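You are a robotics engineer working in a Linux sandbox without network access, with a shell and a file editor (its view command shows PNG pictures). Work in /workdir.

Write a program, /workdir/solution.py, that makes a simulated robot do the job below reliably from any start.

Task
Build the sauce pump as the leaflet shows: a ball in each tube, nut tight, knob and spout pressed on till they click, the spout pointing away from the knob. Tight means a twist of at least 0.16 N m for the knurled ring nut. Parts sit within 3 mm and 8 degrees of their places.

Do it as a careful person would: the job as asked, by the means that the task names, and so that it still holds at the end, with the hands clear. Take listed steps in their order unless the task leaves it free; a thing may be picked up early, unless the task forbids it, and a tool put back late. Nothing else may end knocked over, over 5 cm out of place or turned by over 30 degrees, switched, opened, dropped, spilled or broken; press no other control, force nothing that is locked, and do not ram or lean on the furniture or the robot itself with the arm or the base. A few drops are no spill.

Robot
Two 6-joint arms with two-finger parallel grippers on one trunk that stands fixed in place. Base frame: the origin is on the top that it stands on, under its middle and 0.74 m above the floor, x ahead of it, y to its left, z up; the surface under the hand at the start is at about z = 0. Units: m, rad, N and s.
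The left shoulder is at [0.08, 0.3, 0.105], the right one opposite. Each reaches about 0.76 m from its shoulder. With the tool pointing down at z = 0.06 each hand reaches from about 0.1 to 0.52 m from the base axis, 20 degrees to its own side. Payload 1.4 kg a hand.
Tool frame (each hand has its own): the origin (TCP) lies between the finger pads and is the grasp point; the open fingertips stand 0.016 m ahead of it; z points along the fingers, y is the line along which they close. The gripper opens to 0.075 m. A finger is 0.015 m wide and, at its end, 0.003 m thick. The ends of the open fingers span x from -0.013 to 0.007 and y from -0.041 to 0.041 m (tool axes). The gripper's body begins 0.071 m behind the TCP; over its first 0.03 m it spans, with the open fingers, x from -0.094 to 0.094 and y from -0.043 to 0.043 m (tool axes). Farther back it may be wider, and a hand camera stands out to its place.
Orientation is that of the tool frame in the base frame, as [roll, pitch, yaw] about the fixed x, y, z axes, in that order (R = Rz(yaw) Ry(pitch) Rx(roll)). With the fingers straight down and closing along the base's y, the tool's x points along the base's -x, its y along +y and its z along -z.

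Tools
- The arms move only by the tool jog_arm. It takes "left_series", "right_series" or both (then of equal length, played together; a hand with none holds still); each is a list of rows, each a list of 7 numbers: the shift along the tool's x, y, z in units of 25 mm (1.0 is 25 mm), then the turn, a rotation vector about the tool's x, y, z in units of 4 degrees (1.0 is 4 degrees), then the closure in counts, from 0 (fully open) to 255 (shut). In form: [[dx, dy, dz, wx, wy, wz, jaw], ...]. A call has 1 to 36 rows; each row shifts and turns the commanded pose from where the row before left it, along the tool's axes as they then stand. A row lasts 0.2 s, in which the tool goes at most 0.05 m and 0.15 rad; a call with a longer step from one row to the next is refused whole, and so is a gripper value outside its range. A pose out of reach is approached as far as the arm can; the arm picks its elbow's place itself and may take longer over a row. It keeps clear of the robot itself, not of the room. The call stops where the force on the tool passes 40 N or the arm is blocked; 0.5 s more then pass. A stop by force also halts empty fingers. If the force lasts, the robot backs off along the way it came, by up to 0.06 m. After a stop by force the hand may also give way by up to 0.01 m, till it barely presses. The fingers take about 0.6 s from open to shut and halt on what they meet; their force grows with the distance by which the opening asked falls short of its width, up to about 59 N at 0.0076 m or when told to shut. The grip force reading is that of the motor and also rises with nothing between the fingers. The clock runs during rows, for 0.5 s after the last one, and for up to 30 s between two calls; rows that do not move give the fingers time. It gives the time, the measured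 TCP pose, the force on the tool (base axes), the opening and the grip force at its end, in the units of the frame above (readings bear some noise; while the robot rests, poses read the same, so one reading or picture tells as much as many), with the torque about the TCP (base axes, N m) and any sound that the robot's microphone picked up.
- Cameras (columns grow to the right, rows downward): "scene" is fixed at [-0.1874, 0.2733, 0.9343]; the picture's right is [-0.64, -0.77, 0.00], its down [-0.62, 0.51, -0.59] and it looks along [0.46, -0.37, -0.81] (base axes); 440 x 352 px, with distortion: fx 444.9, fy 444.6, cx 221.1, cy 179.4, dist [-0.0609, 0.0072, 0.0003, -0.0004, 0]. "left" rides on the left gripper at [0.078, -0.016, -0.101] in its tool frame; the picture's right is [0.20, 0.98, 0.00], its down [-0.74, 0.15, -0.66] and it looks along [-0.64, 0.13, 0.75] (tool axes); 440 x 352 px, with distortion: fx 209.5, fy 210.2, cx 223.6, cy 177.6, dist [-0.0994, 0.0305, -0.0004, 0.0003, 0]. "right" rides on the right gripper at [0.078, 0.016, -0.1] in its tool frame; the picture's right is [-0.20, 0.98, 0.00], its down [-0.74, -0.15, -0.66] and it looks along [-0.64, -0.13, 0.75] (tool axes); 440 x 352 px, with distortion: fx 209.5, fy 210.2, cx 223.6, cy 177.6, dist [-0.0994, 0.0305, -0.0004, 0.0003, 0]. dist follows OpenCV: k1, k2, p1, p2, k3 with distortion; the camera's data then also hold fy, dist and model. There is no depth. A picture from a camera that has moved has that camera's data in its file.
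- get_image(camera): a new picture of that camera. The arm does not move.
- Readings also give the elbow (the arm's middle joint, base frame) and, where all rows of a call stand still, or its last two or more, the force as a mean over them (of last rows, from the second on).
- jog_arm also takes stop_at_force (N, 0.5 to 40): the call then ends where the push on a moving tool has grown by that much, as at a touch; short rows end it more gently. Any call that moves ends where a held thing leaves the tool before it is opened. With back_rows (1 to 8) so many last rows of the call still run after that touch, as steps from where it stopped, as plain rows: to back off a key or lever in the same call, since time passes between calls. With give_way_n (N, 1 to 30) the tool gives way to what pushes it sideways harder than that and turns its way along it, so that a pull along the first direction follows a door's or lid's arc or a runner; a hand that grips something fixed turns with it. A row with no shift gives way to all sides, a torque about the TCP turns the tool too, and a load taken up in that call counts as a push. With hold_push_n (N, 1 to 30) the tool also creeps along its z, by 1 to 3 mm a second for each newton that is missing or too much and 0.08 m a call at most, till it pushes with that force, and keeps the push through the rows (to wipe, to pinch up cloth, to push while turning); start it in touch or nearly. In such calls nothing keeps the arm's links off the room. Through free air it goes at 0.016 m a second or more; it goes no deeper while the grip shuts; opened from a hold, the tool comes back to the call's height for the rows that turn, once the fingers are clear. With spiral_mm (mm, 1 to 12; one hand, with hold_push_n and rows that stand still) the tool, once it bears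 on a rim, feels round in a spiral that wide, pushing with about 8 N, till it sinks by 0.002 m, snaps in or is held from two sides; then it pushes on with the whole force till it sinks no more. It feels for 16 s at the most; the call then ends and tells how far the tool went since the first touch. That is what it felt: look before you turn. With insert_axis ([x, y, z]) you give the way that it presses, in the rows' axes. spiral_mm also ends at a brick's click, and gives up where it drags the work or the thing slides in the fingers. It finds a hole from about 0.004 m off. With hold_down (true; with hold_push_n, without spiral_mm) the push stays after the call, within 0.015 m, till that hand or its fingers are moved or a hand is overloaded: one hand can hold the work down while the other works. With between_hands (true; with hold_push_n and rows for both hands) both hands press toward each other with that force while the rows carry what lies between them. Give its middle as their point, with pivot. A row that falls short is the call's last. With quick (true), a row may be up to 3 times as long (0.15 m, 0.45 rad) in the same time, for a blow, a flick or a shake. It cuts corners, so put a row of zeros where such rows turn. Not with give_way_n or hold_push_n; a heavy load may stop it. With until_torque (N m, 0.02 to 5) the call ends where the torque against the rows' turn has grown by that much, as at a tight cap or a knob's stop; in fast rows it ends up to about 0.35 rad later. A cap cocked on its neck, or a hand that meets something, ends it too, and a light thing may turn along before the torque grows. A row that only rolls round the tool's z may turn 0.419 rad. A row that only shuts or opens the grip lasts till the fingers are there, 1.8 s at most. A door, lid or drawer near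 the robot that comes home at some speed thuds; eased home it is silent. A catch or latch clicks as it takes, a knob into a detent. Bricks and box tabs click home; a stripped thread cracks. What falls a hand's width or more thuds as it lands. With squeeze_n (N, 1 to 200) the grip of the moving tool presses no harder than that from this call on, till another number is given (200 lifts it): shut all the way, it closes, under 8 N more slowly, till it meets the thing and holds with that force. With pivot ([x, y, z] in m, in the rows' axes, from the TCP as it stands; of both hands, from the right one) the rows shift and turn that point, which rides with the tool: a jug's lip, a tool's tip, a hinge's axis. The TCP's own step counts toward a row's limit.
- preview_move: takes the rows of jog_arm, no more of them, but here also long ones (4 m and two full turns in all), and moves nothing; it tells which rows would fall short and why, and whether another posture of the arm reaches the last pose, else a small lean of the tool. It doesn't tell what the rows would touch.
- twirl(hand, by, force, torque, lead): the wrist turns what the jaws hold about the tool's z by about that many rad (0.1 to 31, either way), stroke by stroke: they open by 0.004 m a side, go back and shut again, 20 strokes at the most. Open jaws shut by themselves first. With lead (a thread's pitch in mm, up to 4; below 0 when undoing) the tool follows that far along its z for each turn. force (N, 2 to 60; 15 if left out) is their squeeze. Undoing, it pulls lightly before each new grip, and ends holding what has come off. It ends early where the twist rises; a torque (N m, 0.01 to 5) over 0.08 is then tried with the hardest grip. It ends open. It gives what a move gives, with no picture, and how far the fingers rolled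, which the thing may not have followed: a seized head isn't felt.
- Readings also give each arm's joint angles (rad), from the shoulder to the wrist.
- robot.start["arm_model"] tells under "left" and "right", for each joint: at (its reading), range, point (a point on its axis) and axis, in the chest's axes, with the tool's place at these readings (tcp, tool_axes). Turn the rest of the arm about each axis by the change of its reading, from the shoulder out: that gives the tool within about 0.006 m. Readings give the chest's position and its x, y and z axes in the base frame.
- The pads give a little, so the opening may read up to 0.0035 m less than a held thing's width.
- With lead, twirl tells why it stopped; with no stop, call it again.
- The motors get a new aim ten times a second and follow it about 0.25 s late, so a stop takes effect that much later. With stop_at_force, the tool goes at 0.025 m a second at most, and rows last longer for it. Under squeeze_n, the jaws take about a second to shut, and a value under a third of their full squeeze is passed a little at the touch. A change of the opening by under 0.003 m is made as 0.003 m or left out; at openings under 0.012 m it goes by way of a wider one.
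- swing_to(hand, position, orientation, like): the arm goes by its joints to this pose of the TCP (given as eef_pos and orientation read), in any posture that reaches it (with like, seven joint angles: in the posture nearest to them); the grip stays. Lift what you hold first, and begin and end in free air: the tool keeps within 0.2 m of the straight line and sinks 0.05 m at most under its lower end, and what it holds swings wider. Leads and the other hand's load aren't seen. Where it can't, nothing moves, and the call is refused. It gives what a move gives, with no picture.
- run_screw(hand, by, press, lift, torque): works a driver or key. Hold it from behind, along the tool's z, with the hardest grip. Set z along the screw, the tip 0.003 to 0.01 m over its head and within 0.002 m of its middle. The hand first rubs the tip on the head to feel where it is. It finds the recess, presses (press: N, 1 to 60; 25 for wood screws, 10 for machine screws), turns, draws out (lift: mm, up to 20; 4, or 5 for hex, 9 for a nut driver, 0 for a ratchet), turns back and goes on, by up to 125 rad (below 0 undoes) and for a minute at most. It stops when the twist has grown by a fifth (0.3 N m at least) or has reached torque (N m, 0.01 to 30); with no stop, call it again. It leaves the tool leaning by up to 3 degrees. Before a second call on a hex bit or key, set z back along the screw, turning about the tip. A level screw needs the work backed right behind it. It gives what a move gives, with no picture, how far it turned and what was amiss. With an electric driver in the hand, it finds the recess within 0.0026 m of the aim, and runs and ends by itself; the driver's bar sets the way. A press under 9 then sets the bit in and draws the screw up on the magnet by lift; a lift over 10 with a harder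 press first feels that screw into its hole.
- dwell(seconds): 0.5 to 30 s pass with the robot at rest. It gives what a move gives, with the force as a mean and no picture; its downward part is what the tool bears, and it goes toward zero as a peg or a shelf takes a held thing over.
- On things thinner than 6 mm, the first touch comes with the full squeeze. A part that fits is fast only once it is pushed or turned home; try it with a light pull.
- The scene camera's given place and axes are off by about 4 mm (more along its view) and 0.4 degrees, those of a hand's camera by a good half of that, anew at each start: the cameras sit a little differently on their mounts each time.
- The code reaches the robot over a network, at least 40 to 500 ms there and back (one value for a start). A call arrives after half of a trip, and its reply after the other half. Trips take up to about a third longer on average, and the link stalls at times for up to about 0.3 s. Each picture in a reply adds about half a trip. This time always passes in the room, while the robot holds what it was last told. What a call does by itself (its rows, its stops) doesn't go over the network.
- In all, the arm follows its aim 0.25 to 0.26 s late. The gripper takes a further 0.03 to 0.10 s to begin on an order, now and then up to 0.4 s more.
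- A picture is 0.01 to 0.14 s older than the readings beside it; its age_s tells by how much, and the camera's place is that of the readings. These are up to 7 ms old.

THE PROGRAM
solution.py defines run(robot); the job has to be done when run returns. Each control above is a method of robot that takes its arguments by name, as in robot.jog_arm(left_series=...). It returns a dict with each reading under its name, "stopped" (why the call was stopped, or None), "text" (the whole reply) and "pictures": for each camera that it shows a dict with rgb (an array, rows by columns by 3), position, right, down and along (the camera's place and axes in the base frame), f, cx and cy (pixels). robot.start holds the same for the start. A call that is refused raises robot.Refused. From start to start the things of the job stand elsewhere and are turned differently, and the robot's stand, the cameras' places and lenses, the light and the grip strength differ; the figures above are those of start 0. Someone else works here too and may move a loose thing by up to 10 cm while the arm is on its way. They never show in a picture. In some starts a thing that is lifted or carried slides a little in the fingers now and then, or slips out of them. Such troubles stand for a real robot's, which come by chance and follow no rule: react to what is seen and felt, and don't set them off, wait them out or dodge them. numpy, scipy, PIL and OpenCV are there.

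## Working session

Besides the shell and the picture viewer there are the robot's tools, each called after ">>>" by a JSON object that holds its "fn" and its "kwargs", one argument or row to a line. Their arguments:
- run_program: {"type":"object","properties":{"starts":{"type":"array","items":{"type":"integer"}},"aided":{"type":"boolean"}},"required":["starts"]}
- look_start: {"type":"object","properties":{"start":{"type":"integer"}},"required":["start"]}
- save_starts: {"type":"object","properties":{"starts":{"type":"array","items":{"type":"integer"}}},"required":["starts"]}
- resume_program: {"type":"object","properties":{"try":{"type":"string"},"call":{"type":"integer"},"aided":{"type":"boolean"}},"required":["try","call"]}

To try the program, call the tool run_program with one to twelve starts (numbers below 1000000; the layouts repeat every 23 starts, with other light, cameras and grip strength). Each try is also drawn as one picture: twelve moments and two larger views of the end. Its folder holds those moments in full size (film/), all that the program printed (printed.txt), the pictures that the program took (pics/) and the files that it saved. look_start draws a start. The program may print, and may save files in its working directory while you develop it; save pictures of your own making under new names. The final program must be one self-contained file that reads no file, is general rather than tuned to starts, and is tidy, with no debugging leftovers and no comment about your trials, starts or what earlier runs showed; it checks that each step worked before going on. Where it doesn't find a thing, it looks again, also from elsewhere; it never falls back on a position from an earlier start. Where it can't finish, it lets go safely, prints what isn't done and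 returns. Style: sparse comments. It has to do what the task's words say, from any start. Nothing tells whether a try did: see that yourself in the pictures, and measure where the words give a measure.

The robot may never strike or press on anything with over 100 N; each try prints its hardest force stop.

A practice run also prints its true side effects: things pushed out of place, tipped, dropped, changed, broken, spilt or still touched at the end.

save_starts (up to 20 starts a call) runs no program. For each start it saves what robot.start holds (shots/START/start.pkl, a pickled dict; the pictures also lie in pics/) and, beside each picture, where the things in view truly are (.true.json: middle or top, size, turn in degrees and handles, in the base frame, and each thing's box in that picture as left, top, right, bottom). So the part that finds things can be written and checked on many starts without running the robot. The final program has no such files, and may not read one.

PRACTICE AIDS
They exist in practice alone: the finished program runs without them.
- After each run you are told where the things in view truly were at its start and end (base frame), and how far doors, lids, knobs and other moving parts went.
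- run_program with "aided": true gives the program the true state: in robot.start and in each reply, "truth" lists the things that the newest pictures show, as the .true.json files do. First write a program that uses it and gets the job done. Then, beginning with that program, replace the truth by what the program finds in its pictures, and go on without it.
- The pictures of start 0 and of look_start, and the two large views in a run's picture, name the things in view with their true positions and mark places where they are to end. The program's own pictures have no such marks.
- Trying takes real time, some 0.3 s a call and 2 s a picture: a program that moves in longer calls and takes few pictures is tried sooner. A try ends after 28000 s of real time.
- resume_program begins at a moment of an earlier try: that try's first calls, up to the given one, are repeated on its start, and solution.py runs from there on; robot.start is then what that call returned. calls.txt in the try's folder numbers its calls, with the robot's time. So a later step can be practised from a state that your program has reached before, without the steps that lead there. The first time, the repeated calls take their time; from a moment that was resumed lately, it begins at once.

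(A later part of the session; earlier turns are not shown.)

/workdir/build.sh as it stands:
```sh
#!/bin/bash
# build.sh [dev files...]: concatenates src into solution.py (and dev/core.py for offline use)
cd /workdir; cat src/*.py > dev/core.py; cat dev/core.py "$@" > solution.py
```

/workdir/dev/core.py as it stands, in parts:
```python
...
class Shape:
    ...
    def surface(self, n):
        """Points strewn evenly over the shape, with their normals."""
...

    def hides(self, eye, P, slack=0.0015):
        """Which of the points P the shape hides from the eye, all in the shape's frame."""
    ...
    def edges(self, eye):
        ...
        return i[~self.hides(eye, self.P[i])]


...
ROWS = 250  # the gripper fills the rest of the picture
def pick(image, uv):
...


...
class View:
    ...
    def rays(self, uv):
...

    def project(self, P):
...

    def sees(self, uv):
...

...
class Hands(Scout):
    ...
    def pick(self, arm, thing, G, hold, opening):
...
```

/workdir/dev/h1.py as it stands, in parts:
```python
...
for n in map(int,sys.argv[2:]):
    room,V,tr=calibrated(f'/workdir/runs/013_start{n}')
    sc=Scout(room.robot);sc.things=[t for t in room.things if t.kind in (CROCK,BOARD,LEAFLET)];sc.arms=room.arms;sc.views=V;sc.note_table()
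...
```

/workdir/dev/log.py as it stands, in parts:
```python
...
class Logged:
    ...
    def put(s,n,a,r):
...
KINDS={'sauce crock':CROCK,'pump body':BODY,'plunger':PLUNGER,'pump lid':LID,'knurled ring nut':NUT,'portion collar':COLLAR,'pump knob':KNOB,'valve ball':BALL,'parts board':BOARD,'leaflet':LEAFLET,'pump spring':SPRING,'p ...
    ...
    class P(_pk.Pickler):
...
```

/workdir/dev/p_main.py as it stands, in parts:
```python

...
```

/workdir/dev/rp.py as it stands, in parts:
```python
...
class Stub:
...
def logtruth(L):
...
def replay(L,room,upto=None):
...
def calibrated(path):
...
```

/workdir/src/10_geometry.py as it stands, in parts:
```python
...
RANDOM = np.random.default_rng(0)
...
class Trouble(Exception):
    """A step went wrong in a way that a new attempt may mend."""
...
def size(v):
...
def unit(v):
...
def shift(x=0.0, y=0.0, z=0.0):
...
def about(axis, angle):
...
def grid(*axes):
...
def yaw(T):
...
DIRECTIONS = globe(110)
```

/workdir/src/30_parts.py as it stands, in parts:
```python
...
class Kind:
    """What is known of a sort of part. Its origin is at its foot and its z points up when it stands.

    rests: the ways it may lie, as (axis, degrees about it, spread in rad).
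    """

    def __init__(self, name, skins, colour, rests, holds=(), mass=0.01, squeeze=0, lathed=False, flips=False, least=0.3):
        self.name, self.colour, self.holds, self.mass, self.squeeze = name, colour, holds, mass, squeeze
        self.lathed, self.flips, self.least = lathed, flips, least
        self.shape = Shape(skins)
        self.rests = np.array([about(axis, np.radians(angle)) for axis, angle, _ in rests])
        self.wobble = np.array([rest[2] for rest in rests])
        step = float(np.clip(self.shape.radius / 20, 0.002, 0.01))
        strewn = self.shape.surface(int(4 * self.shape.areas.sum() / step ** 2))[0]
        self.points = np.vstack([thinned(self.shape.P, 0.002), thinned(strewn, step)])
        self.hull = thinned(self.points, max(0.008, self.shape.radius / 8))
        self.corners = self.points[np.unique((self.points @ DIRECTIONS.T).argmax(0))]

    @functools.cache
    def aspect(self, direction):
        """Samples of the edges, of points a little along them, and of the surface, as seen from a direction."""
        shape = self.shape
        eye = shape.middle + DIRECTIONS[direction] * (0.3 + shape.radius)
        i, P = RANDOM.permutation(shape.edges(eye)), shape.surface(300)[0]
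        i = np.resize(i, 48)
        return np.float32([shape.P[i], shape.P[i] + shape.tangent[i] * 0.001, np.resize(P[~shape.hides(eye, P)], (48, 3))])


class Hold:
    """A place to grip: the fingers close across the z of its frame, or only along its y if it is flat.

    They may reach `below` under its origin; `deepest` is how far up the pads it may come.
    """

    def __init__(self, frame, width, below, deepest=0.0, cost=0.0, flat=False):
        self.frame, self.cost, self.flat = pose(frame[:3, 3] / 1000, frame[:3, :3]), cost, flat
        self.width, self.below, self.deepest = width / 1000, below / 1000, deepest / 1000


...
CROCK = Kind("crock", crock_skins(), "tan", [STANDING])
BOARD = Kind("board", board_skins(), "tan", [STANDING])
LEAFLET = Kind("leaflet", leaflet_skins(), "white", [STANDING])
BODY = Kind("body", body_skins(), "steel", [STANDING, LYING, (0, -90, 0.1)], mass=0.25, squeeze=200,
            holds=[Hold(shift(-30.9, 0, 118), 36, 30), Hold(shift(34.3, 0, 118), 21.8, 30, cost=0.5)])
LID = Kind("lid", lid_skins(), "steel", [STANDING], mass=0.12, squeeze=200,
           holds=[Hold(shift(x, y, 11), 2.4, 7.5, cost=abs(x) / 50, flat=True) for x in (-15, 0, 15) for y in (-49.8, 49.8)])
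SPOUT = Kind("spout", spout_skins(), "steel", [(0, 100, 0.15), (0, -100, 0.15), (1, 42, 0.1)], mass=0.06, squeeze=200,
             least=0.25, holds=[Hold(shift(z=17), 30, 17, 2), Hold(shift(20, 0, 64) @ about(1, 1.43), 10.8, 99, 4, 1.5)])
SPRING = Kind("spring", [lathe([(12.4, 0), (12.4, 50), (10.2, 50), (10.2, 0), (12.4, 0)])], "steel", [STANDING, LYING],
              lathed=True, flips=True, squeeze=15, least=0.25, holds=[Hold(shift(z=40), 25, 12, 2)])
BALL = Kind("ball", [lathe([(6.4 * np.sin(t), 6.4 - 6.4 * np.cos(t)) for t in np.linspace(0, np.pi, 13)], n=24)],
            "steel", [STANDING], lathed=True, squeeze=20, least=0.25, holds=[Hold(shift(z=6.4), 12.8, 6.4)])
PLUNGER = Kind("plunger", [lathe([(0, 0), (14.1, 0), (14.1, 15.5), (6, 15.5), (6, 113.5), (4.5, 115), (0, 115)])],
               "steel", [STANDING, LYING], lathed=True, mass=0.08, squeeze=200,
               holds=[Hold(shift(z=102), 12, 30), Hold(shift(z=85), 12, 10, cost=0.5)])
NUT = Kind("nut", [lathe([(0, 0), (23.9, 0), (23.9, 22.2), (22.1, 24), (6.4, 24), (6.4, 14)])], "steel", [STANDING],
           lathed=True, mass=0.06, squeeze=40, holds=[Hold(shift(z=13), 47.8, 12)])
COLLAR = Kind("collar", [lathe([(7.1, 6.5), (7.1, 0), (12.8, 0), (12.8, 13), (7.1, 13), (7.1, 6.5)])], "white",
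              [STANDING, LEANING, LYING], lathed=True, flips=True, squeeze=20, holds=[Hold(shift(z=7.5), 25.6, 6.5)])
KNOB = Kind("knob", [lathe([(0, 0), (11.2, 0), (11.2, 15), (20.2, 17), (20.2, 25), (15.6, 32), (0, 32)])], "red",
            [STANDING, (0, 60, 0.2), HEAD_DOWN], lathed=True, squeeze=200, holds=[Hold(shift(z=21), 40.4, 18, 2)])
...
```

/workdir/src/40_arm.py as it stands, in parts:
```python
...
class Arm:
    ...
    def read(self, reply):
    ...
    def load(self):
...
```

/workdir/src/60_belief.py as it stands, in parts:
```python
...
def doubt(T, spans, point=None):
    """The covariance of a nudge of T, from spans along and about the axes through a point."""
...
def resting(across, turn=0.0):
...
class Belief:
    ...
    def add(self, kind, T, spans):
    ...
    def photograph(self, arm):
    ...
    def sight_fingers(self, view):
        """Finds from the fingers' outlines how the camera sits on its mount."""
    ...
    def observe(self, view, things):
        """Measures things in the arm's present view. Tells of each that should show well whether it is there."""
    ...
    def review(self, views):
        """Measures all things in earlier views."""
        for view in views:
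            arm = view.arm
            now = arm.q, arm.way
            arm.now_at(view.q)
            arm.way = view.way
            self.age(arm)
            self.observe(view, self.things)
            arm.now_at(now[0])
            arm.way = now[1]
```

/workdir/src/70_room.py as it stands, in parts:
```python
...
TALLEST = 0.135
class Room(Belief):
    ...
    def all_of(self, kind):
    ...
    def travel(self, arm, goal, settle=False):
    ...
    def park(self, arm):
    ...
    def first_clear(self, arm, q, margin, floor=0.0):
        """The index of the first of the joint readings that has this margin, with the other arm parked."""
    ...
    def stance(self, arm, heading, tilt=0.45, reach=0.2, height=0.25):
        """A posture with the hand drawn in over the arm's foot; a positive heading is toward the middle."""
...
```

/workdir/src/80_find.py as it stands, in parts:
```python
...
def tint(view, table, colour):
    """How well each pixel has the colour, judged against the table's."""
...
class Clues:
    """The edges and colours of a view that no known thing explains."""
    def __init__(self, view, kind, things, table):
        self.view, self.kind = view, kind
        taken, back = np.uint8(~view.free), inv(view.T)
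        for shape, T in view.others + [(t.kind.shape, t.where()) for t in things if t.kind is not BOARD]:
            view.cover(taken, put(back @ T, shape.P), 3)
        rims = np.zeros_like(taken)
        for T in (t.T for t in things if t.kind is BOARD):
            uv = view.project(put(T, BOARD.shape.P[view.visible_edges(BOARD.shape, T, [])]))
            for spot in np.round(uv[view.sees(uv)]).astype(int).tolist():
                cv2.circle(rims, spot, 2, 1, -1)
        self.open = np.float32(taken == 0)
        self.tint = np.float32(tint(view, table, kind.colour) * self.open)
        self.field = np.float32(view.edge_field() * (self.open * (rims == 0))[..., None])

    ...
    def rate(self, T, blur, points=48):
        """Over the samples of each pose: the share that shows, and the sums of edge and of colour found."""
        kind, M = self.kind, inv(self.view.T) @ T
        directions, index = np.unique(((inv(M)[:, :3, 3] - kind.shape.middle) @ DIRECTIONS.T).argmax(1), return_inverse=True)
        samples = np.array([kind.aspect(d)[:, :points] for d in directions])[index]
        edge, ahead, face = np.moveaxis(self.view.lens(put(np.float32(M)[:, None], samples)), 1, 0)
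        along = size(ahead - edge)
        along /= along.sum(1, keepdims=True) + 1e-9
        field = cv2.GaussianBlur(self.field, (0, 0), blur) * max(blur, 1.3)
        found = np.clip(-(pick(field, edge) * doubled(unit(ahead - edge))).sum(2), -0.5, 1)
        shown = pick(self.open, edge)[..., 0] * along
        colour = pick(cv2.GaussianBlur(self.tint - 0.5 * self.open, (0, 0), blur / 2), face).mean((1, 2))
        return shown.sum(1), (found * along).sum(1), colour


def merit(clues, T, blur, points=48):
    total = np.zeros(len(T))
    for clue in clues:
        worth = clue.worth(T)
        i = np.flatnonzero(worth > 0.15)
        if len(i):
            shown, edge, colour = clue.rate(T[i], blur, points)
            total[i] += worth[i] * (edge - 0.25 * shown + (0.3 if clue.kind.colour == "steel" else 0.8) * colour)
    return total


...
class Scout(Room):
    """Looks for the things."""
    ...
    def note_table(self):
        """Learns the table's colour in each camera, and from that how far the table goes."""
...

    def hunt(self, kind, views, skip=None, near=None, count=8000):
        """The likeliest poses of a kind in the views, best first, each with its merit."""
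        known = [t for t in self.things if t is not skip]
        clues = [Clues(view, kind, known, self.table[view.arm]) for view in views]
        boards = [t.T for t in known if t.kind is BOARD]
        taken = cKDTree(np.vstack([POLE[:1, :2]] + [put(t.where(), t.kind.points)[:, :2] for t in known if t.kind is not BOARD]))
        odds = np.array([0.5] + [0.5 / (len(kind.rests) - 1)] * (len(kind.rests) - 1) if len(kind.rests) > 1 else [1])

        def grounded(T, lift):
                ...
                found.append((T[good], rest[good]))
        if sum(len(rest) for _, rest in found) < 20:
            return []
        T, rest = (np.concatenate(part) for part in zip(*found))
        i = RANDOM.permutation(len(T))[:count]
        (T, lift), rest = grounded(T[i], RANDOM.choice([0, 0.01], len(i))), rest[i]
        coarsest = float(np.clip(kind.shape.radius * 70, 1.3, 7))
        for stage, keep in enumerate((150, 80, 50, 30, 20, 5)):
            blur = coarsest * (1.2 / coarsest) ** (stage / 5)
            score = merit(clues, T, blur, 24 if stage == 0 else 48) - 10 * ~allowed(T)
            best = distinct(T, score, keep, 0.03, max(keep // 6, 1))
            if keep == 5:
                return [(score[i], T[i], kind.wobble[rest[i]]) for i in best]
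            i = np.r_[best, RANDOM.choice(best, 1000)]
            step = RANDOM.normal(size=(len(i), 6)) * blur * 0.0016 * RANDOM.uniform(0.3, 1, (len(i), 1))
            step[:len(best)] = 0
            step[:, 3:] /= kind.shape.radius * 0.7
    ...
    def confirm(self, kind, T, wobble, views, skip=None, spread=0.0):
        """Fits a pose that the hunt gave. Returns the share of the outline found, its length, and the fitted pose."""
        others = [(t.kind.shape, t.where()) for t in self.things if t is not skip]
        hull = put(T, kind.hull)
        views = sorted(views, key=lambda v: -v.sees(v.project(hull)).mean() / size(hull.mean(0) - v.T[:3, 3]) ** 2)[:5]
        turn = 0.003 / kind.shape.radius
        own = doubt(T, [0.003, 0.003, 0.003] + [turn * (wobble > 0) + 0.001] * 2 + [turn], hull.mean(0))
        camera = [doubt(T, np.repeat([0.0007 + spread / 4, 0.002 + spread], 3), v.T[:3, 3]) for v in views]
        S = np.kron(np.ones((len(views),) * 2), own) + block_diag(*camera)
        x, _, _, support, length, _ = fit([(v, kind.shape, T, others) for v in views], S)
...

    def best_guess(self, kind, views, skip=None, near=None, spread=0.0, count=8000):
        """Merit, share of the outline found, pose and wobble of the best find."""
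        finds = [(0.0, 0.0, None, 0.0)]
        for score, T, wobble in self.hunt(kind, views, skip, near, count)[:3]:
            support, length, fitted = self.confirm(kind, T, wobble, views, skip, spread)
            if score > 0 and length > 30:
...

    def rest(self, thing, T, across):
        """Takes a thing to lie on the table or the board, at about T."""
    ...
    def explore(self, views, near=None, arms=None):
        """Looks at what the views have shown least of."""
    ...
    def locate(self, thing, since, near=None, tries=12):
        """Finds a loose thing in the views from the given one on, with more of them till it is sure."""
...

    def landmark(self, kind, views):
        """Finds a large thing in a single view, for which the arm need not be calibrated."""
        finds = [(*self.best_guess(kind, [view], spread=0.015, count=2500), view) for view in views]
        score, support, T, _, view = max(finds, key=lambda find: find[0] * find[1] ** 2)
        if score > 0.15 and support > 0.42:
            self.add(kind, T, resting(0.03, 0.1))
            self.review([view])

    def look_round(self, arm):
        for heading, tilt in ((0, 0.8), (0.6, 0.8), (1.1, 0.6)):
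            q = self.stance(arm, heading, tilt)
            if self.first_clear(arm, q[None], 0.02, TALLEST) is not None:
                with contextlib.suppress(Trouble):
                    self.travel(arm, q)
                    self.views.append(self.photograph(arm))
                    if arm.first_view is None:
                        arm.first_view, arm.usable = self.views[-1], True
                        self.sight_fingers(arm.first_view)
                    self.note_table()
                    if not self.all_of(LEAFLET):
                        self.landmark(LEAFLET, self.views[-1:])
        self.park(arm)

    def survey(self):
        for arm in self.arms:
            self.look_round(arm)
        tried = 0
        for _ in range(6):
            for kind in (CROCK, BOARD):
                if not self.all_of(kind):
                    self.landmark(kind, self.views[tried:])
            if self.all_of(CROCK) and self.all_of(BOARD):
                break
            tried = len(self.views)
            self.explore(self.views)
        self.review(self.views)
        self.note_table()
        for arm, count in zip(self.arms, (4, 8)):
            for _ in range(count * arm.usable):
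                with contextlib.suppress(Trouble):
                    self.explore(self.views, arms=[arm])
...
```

```bash
cd /workdir && python - <<'E'
s=open('src/30_parts.py').read()
a=s.index('    @functools.cache'); b=s.index('class Hold')
s=s[:a]+'''    @functools.cache
    def aspect(self, direction):
        """Samples as seen from a direction: edges, points a little along them, the surface and a halo round it."""
        shape = self.shape
        eye = shape.middle + DIRECTIONS[direction] * (0.3 + shape.radius)
        i, face = RANDOM.permutation(shape.edges(eye)), shape.surface(300)[0]
        halo = shape.P[np.resize(i, 400)]
        halo = halo + unit(np.cross(halo - eye, RANDOM.normal(size=(400, 3)))) * (0.004 + 0.06 * shape.radius)
        beside = [~shape.hides(eye, 2 * (halo + k * (shape.P[np.resize(i, 400)] - halo)) - eye) for k in (0, 0.7)]
        groups = (shape.P[i], shape.P[i] + shape.tangent[i] * 0.001, face[~shape.hides(eye, face)], halo[np.all(beside, 0)])
        return np.float32([np.resize(group, (48, 3)) for group in groups])


'''+s[b:]
open('src/30_parts.py','w').write(s)
s=open('src/80_find.py').read()
s=s.replace("edge, ahead, face = np","edge, ahead, face, halo = np")
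s=s.replace('''        colour = pick(cv2.GaussianBlur(self.tint - 0.5 * self.open, (0, 0), blur / 2), face).mean((1, 2))
''','''        smooth = cv2.GaussianBlur(self.tint - 0.5 * self.open, (0, 0), blur / 2)
        colour = (pick(smooth, face) - 0.6 * (pick(smooth, halo) + 0.5 * pick(self.open, halo))).mean((1, 2))
''')
s=s.replace("(0.3 if clue.kind.colour == \"steel\" else 0.8)","(0.4 if clue.kind.colour == \"steel\" else 0.9)")
s=s.replace("def hunt(self, kind, views, skip=None, near=None, count=8000):","def hunt(self, kind, views, skip, near, count, finest):")
s=s.replace("(1.2 / coarsest)","(finest / coarsest)")
s=s.replace("self.hunt(kind, views, skip, near, count)[:3]","self.hunt(kind, views, skip, near, count, 3 if spread else 1.2)[:3]")
s=s.replace('''        own = doubt(T, [0.003, 0.003, 0.003] + [turn * (wobble > 0) + 0.001] * 2 + [turn], hull.mean(0))
        camera = [doubt(T, np.repeat([0.0007 + spread / 4, 0.002 + spread], 3), v.T[:3, 3]) for v in views]
''','''        spans = np.r_[[0.003 + spread / 4] * 3, [turn * (wobble > 0) + 0.001 + spread] * 2, turn + spread]
        own = doubt(T, spans, hull.mean(0))
        camera = [doubt(T, np.repeat([0.0007, 0.002], 3), v.T[:3, 3]) for v in views]
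''')
a=s.index('    def landmark(')
s=s[:a]+'''    def landmark(self, kind, views):
        """Finds a large thing in a single view, for which the arm need not be calibrated."""
        def amount(view):
            below = view.rays(grid(np.arange(2, ROWS, 5), np.arange(2, 440, 5))[:, ::-1])[:, 2] < -0.3
            return Clues(view, kind, self.things, self.table[view.arm]).tint[2::5, 2::5].ravel() @ below

        finds = [(*self.best_guess(kind, [view], spread=0.04, count=5000), view) for view in sorted(views, key=amount)[-7:]]
        for score, support, T, _, view in sorted(finds, key=lambda find: -find[0] * find[1] ** 2):
            if score > 0.25 and support > 0.45:
                thing = self.add(kind, T, resting(0.025, 0.08))
                if thing in self.review([view]):
                    return True
                self.things.remove(thing)
        return False

    def look_round(self, arm):
        for heading, tilt in ((0, 0.8), (0.6, 0.8), (1.1, 0.6)):
            q = self.stance(arm, heading, tilt)
            if self.first_clear(arm, q[None], 0.02, TALLEST) is not None:
                with contextlib.suppress(Trouble):
                    self.travel(arm, q)
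                    self.views.append(self.photograph(arm))
                    if arm.first_view is None:
                        arm.first_view, arm.usable = self.views[-1], True
                        self.sight_fingers(arm.first_view)
        self.note_table()

    def survey(self):
        left, right = self.arms
        self.look_round(left)
        self.landmark(LEAFLET, self.views)
        self.park(left)
        self.look_round(right)
        for arm, count in ((right, 8), (left, 4)):
            for _ in range(count * arm.usable):
                with contextlib.suppress(Trouble):
                    self.explore(self.views, arms=[arm])
        self.note_table()
        for kind in (CROCK, BOARD, LEAFLET):
            if not self.all_of(kind) and not self.landmark(kind, self.views):
                raise Trouble(f"the {kind.name} is not to be found")
        self.review(sorted(self.views, key=lambda v: -sum(v.sees(v.project(put(t.T, t.kind.hull))).mean() for t in self.things)))
        board = self.all_of(BOARD)[0]
        board.T = max((board.T, board.T @ about(2, np.pi)), key=lambda T: self.confirm(BOARD, T, 0, self.views, board)[0])
        self.note_table()
        for kind in (KNOB, LID, BODY, PLUNGER, NUT, COLLAR, COLLAR, SPOUT, SPRING, BALL, BALL):
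            self.locate(self.add(kind, shift(z=-1), resting(0)), None)
            if kind is BODY:
                self.review(self.views)


'''
open('src/80_find.py','w').write(s)
s=open('src/60_belief.py').read()
s=s.replace('''        """Measures all things in earlier views."""
''','''        """Measures all things in earlier views. Returns those that showed."""
        shown = set()
''').replace("            self.observe(view, self.things)\n","            shown |= {thing for thing, there in self.observe(view, self.things).items() if there}\n").replace("            arm.way = now[1]\n","            arm.way = now[1]\n        return shown\n")
open('src/60_belief.py','w').write(s)
E
./build.sh; cd dev; cat > h2.py <<'E'
from rp import *
import sys,time
for n in map(int,sys.argv[1:]):
    t0=time.time();L=load(f'/workdir/runs/013_start{n}');tr=logtruth(L);sc=Scout(Stub(L));out=[]
    bg=sc.best_guess
    def b(kind,*a,**k):
        r=bg(kind,*a,**k)
        if r[2] is not None and k.get('spread'):
            o=[o for o in tr if KINDS[o['name']] is kind][0];e=size(r[2][:2,3]-o['centre'][:2])*1000;y=abs((np.degrees(yaw(r[2]))-o['yaw']+90)%180-90)
            out.append(f"{kind.name[0]}{r[0]*100:.0f}/{r[1]*100:.0f}"+('X' if e>90 or y>15 else ''))
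        return r
    sc.best_guess=b
    for v in replay(L,sc):
        sc.views.append(v)
        if v.arm.first_view is None: v.arm.first_view=v;sc.sight_fingers(v)
        if len(sc.views)==3: sc.note_table();sc.landmark(LEAFLET,sc.views)
        elif len(sc.views)>6: sc.observe(v,sc.things)
        if len(sc.views)==20: break
    sc.note_table()
    for k in (CROCK,BOARD): sc.landmark(k,sc.views)
    sc.review(sorted(sc.views, key=lambda v: -sum(v.sees(v.project(put(t.T, t.kind.hull))).mean() for t in sc.things)))
    print(n,' '.join(out),round(time.time()-t0))
    for t in sc.things:
        o=[o for o in tr if KINDS[o['name']] is t.kind][0];print('    ',t.kind.name,((t.T[:2,3]-o['centre'][:2])*1000).round(),round((np.degrees(yaw(t.T))-o['yaw']+90)%360-90,1),end='')
        if t.kind is BOARD: print([round(float(sc.confirm(BOARD,T,0,sc.views,t)[0]),2) for T in (t.T,t.T@about(2,np.pi))],end='')
    print()
E
export OMP_NUM_THREADS=1 OPENBLAS_NUM_THREADS=1; python h2.py 0 1 2 3 4 5 > /tmp/a & python h2.py 6 7 8 9 10 11 > /tmp/b; wait; cat /tmp/a /tmp/b
```

```text
0 l46/65 l42/60X l45/81 c41/56X c27/64X c75/71 c30/63X c58/46X c40/54X c86/66X b77/64 b64/65 b48/45 b49/57 b53/58 b72/59 b109/74 7
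     leaflet [-0. -5.] -0.2     crock [5. 6.] 179.3     board [-4.  2.] -1.8[0.63, 0.59]
1 l109/85 l78/81 l65/80 c90/59 c74/64 c38/89X c67/56X c28/57X c94/85X c81/74X b21/65X b73/67 b41/83 b76/82 b49/79 b64/81 b84/68 6
     leaflet [ 1. -3.] 0.1     crock [-1. -4.] 180.1     board [-0. -1.] 0.4[0.76, 0.69]
2 l37/61X l95/85 l77/88 c0/14X c75/57 c105/65 c85/74X c117/71 c58/61 c100/78 b42/60 b76/86 b79/56 b2/15X b60/66 b91/66 b93/78 5
     leaflet [0. 6.] 0.6     crock [1. 4.] 179.7     board [1. 4.] 180.1[0.65, 0.69]
3 l81/90 l92/88 l50/59 c79/87 c31/42X c65/44 c15/68X c52/71 c76/76 c50/58X b51/70 b50/64 b65/67 b71/58 b48/53 b26/59 b73/69 6
     leaflet [ 13. -29.] 2.1     crock [-44.  11.] 178.1     board [13. -9.] -0.2[0.65, 0.56]
4 l67/90 l66/88 l54/64 c77/59 c55/62 c68/46X c112/77 c43/46X c47/56X c75/67X b88/65 b73/70 b53/66 b57/61 b109/57 b74/66 b84/69 6
     leaflet [ 1. -1.] -0.6     crock [ 1. -0.] 180.4     board [1. 0.] 179.6[0.6, 0.67]
5 l84/68 l78/83 l72/73 c33/36X c71/58 c72/58 c55/89 c49/60X c58/51X c87/66X b78/57 b42/57 b79/51 b78/58 b81/71 b89/78 b100/73 6
     leaflet [  9. -20.] -0.8     crock [  8. -14.] 179.6     board [  2. -11.] -0.8[0.63, 0.56]
6 l70/86 l69/83 l62/49X c42/54 c22/57X c77/76 c50/38X c28/72X c43/29X c59/52X b79/58 b51/71 b43/79 b82/61 b47/62 b61/70 b87/69 7
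     leaflet [ 0. -0.] -0.2     crock [1. 4.] 175.7     board [ 1. -0.] 0.2[0.69, 0.63]
7 l75/92 l66/90 l69/65 c51/65 c42/46X c49/78 c21/47X c82/50 c56/66 c37/47X b63/47 b54/63 b86/65 b19/60 b94/68 b65/67 6
     leaflet [0. 2.] 0.5     crock [ 2. -1.] 180.7     board [1. 3.] 0.1[0.63, 0.54]
8 l123/91 l82/86 l90/90 c73/77 c108/68 c16/55X c86/54 c93/67 c101/68X c90/69 b70/51 b72/64 b24/66 b79/63 b81/78 b46/58 b90/73 6
     leaflet [-3.  1.] 0.2     crock [-1.  1.] 0.6     board [-0.  2.] -0.4[0.67, 0.6]
9 l117/92 l76/89 l102/90 c60/81 c24/26X c27/53X c30/65X c29/32X c46/53X c59/55X b58/51 b80/64 b88/70 b36/84 b85/74 b87/73 b95/79 6
     leaflet [-0. -1.] 0.4     crock [-2.  1.] -0.3     board [ 2. -2.] -0.3[0.71, 0.62]
10 l62/74 l26/35X l82/87 c31/63X c30/50X c33/57X c95/66 c82/83X c67/68 c70/68X b28/56 b25/59 b59/54 b38/58 b71/53 b90/72 b93/65 6
     leaflet [-1. -2.] -0.0     crock [-1.  2.] 180.7     board [-2. -1.] 180.0[0.57, 0.64]
11 l99/91 l88/88 l71/89 c25/64X c67/74 c107/66 c100/56 c65/47X c72/74 c73/50X b73/62 b28/59 b105/55 b48/68 b39/73 b106/57 b117/75 6
     leaflet [-2.  0.] 0.2     crock [1. 0.] -0.2     board [1. 1.] -0.3[0.63, 0.57]
```

```bash
cd /workdir && python - <<'E'
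s=open('src/80_find.py').read()
s=s.replace("for kind in (CROCK, BOARD, LEAFLET):","for kind in (BOARD, LEAFLET):")
s=s.replace("for kind in (KNOB, LID, BODY,","for kind in (CROCK, KNOB, LID, BODY,").replace("if kind is BODY:\n","if kind in (CROCK, BODY):\n")
s=s.replace("for t in things if t.kind is not BOARD]:","for t in things if t.kind is not BOARD or kind is CROCK]:")
open('src/80_find.py','w').write(s)
s=open('dev/h2.py').read()
s=s.replace("for k in (CROCK,BOARD): sc.landmark(k,sc.views)","sc.landmark(BOARD,sc.views)")
s=s.replace("    print(n,' '.join(out)","    sc.note_table();t=sc.add(CROCK,shift(z=-1),resting(0));r=sc.best_guess(CROCK,sc.views,t,count=14000);out.append(f'CROCK {r[0]:.1f} {r[1]:.2f}');sc.rest(t,r[2],.003);sc.review(sc.views)\n    print(n,' '.join(out)")
open('dev/h2.py','w').write(s)
E
./build.sh; cd dev; export OMP_NUM_THREADS=1 OPENBLAS_NUM_THREADS=1; python h2.py 0 1 2 3 4 5 > /tmp/a & python h2.py 6 7 8 9 10 11 > /tmp/b; wait; cat /tmp/a /tmp/b | sed 's/^\([0-9]*\) .*CROCK/\1 CROCK/' | paste - -
```

```text
0 CROCK 3.7 0.57 6	     leaflet [-1. -0.] 0.1     board [-2.  1.] -0.5[0.64, 0.59]     crock [ 1. -2.] 0.2
1 CROCK 2.5 0.63 5	     leaflet [ 1. -1.] 0.3     board [1. 0.] 0.5[0.76, 0.69]     crock [1. 2.] -0.3
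2 CROCK 5.4 0.64 5	     leaflet [-3.  1.] 0.3     board [-0.  2.] 179.7[0.65, 0.69]     crock [ 1. -0.] -0.7
3 CROCK 0.0 0.33 5	     leaflet [ 11. -27.] 1.7     board [ 8. -3.] 0.1[0.67, 0.58]     crock [-0. -5.] 1.3
4 CROCK 4.8 0.53 5	     leaflet [-1.  1.] -0.7     board [-1.  3.] -0.4[0.67, 0.6]     crock [ 1. -1.] 180.1
5 CROCK 3.7 0.64 5	     leaflet [ 16. -13.] -1.5     board [ 4. -4.] 178.2[0.59, 0.65]     crock [  7. -15.] 1.3
6 CROCK 1.9 0.64 6	     leaflet [-2. -2.] -0.2     board [-1. -2.] 180.1[0.62, 0.69]     crock [2. 1.] 0.1
7 CROCK 4.5 0.65 6	     leaflet [0. 1.] 0.4     board [1. 0.] 0.0[0.63, 0.54]     crock [-2.  4.] 180.5
8 CROCK 7.5 0.63 6	     leaflet [-2.  2.] 0.0     board [-1.  3.] -0.6[0.67, 0.6]     crock [0. 0.] 0.2
9 CROCK 3.7 0.48 6	     leaflet [0. 0.] 0.4     board [ 2. -0.] -0.1[0.73, 0.63]     crock [-2.  2.] 0.5
10 CROCK 4.8 0.65 5	     leaflet [-1. -0.] -0.0     board [-2.  1.] 180.0[0.57, 0.64]     crock [-1.  0.] 180.1
11 CROCK 5.9 0.68 5	     leaflet [-0.  1.] 0.1     board [1. 2.] 179.6[0.56, 0.62]     crock [1. 1.] -0.3
```

```bash
cd /workdir && ls && wc -l src/*.py dev/*.py && cat build.sh mk.sh
```

```text
build.sh
dev
mk.sh
pics
runs
shots
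solution.py
src
start0
v
   114 src/10_geometry.py
   101 src/20_shapes.py
   121 src/30_parts.py
   245 src/40_arm.py
   196 src/50_view.py
   143 src/60_belief.py
   141 src/70_room.py
   320 src/80_find.py
   279 src/85_hands.py
    59 src/90_job.py
     1 dev/_r.py
    49 dev/ba.py
    10 dev/ba2.py
    47 dev/boxcal.py
  1719 dev/core.py
    16 dev/e1.py
    17 dev/e2.py
    22 dev/em.py
    30 dev/em2.py
    30 dev/fake.py
    18 dev/fing.py
    40 dev/fing2.py
    21 dev/fr.py
    20 dev/fr2.py
   176 dev/geo.py
    29 dev/h1.py
    27 dev/h2.py
    31 dev/kin.py
    38 dev/log.py
    23 dev/p_dith.py
    28 dev/p_fric.py
    18 dev/p_main.py
    18 dev/p_press.py
    35 dev/p_survey.py
    50 dev/rp.py
     7 dev/s1.py
     7 dev/s2.py
     3 dev/s3.py
    21 dev/s4.py
     9 dev/s5.py
    26 dev/s6.py
    15 dev/s7.py
    44 dev/shapes0.py
    10 dev/sp.py
    19 dev/sp2.py
     9 dev/t1.py
    48 dev/t2.py
    60 dev/trace.py
    19 dev/util.py
  4529 total
#!/bin/bash
# build.sh [dev files...]: concatenates src into solution.py (and dev/core.py for offline use)
cd /workdir; cat src/*.py > dev/core.py; cat dev/core.py "$@" > solution.py
#!/bin/bash
# mk.sh [run-folder step]: dev build, optionally resuming from a saved state
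cd /workdir; if [ -n "$1" ]; then echo "RESUME=('/workdir/runs/$1/state$2.pkl',$2)" > dev/_r.py; grep "STEP $2 " runs/$1/dev.txt; else echo "RESUME=None" > dev/_r.py; fi
./build.sh dev/log.py dev/trace.py dev/_r.py ${MAIN:-dev/p_main.py}
```

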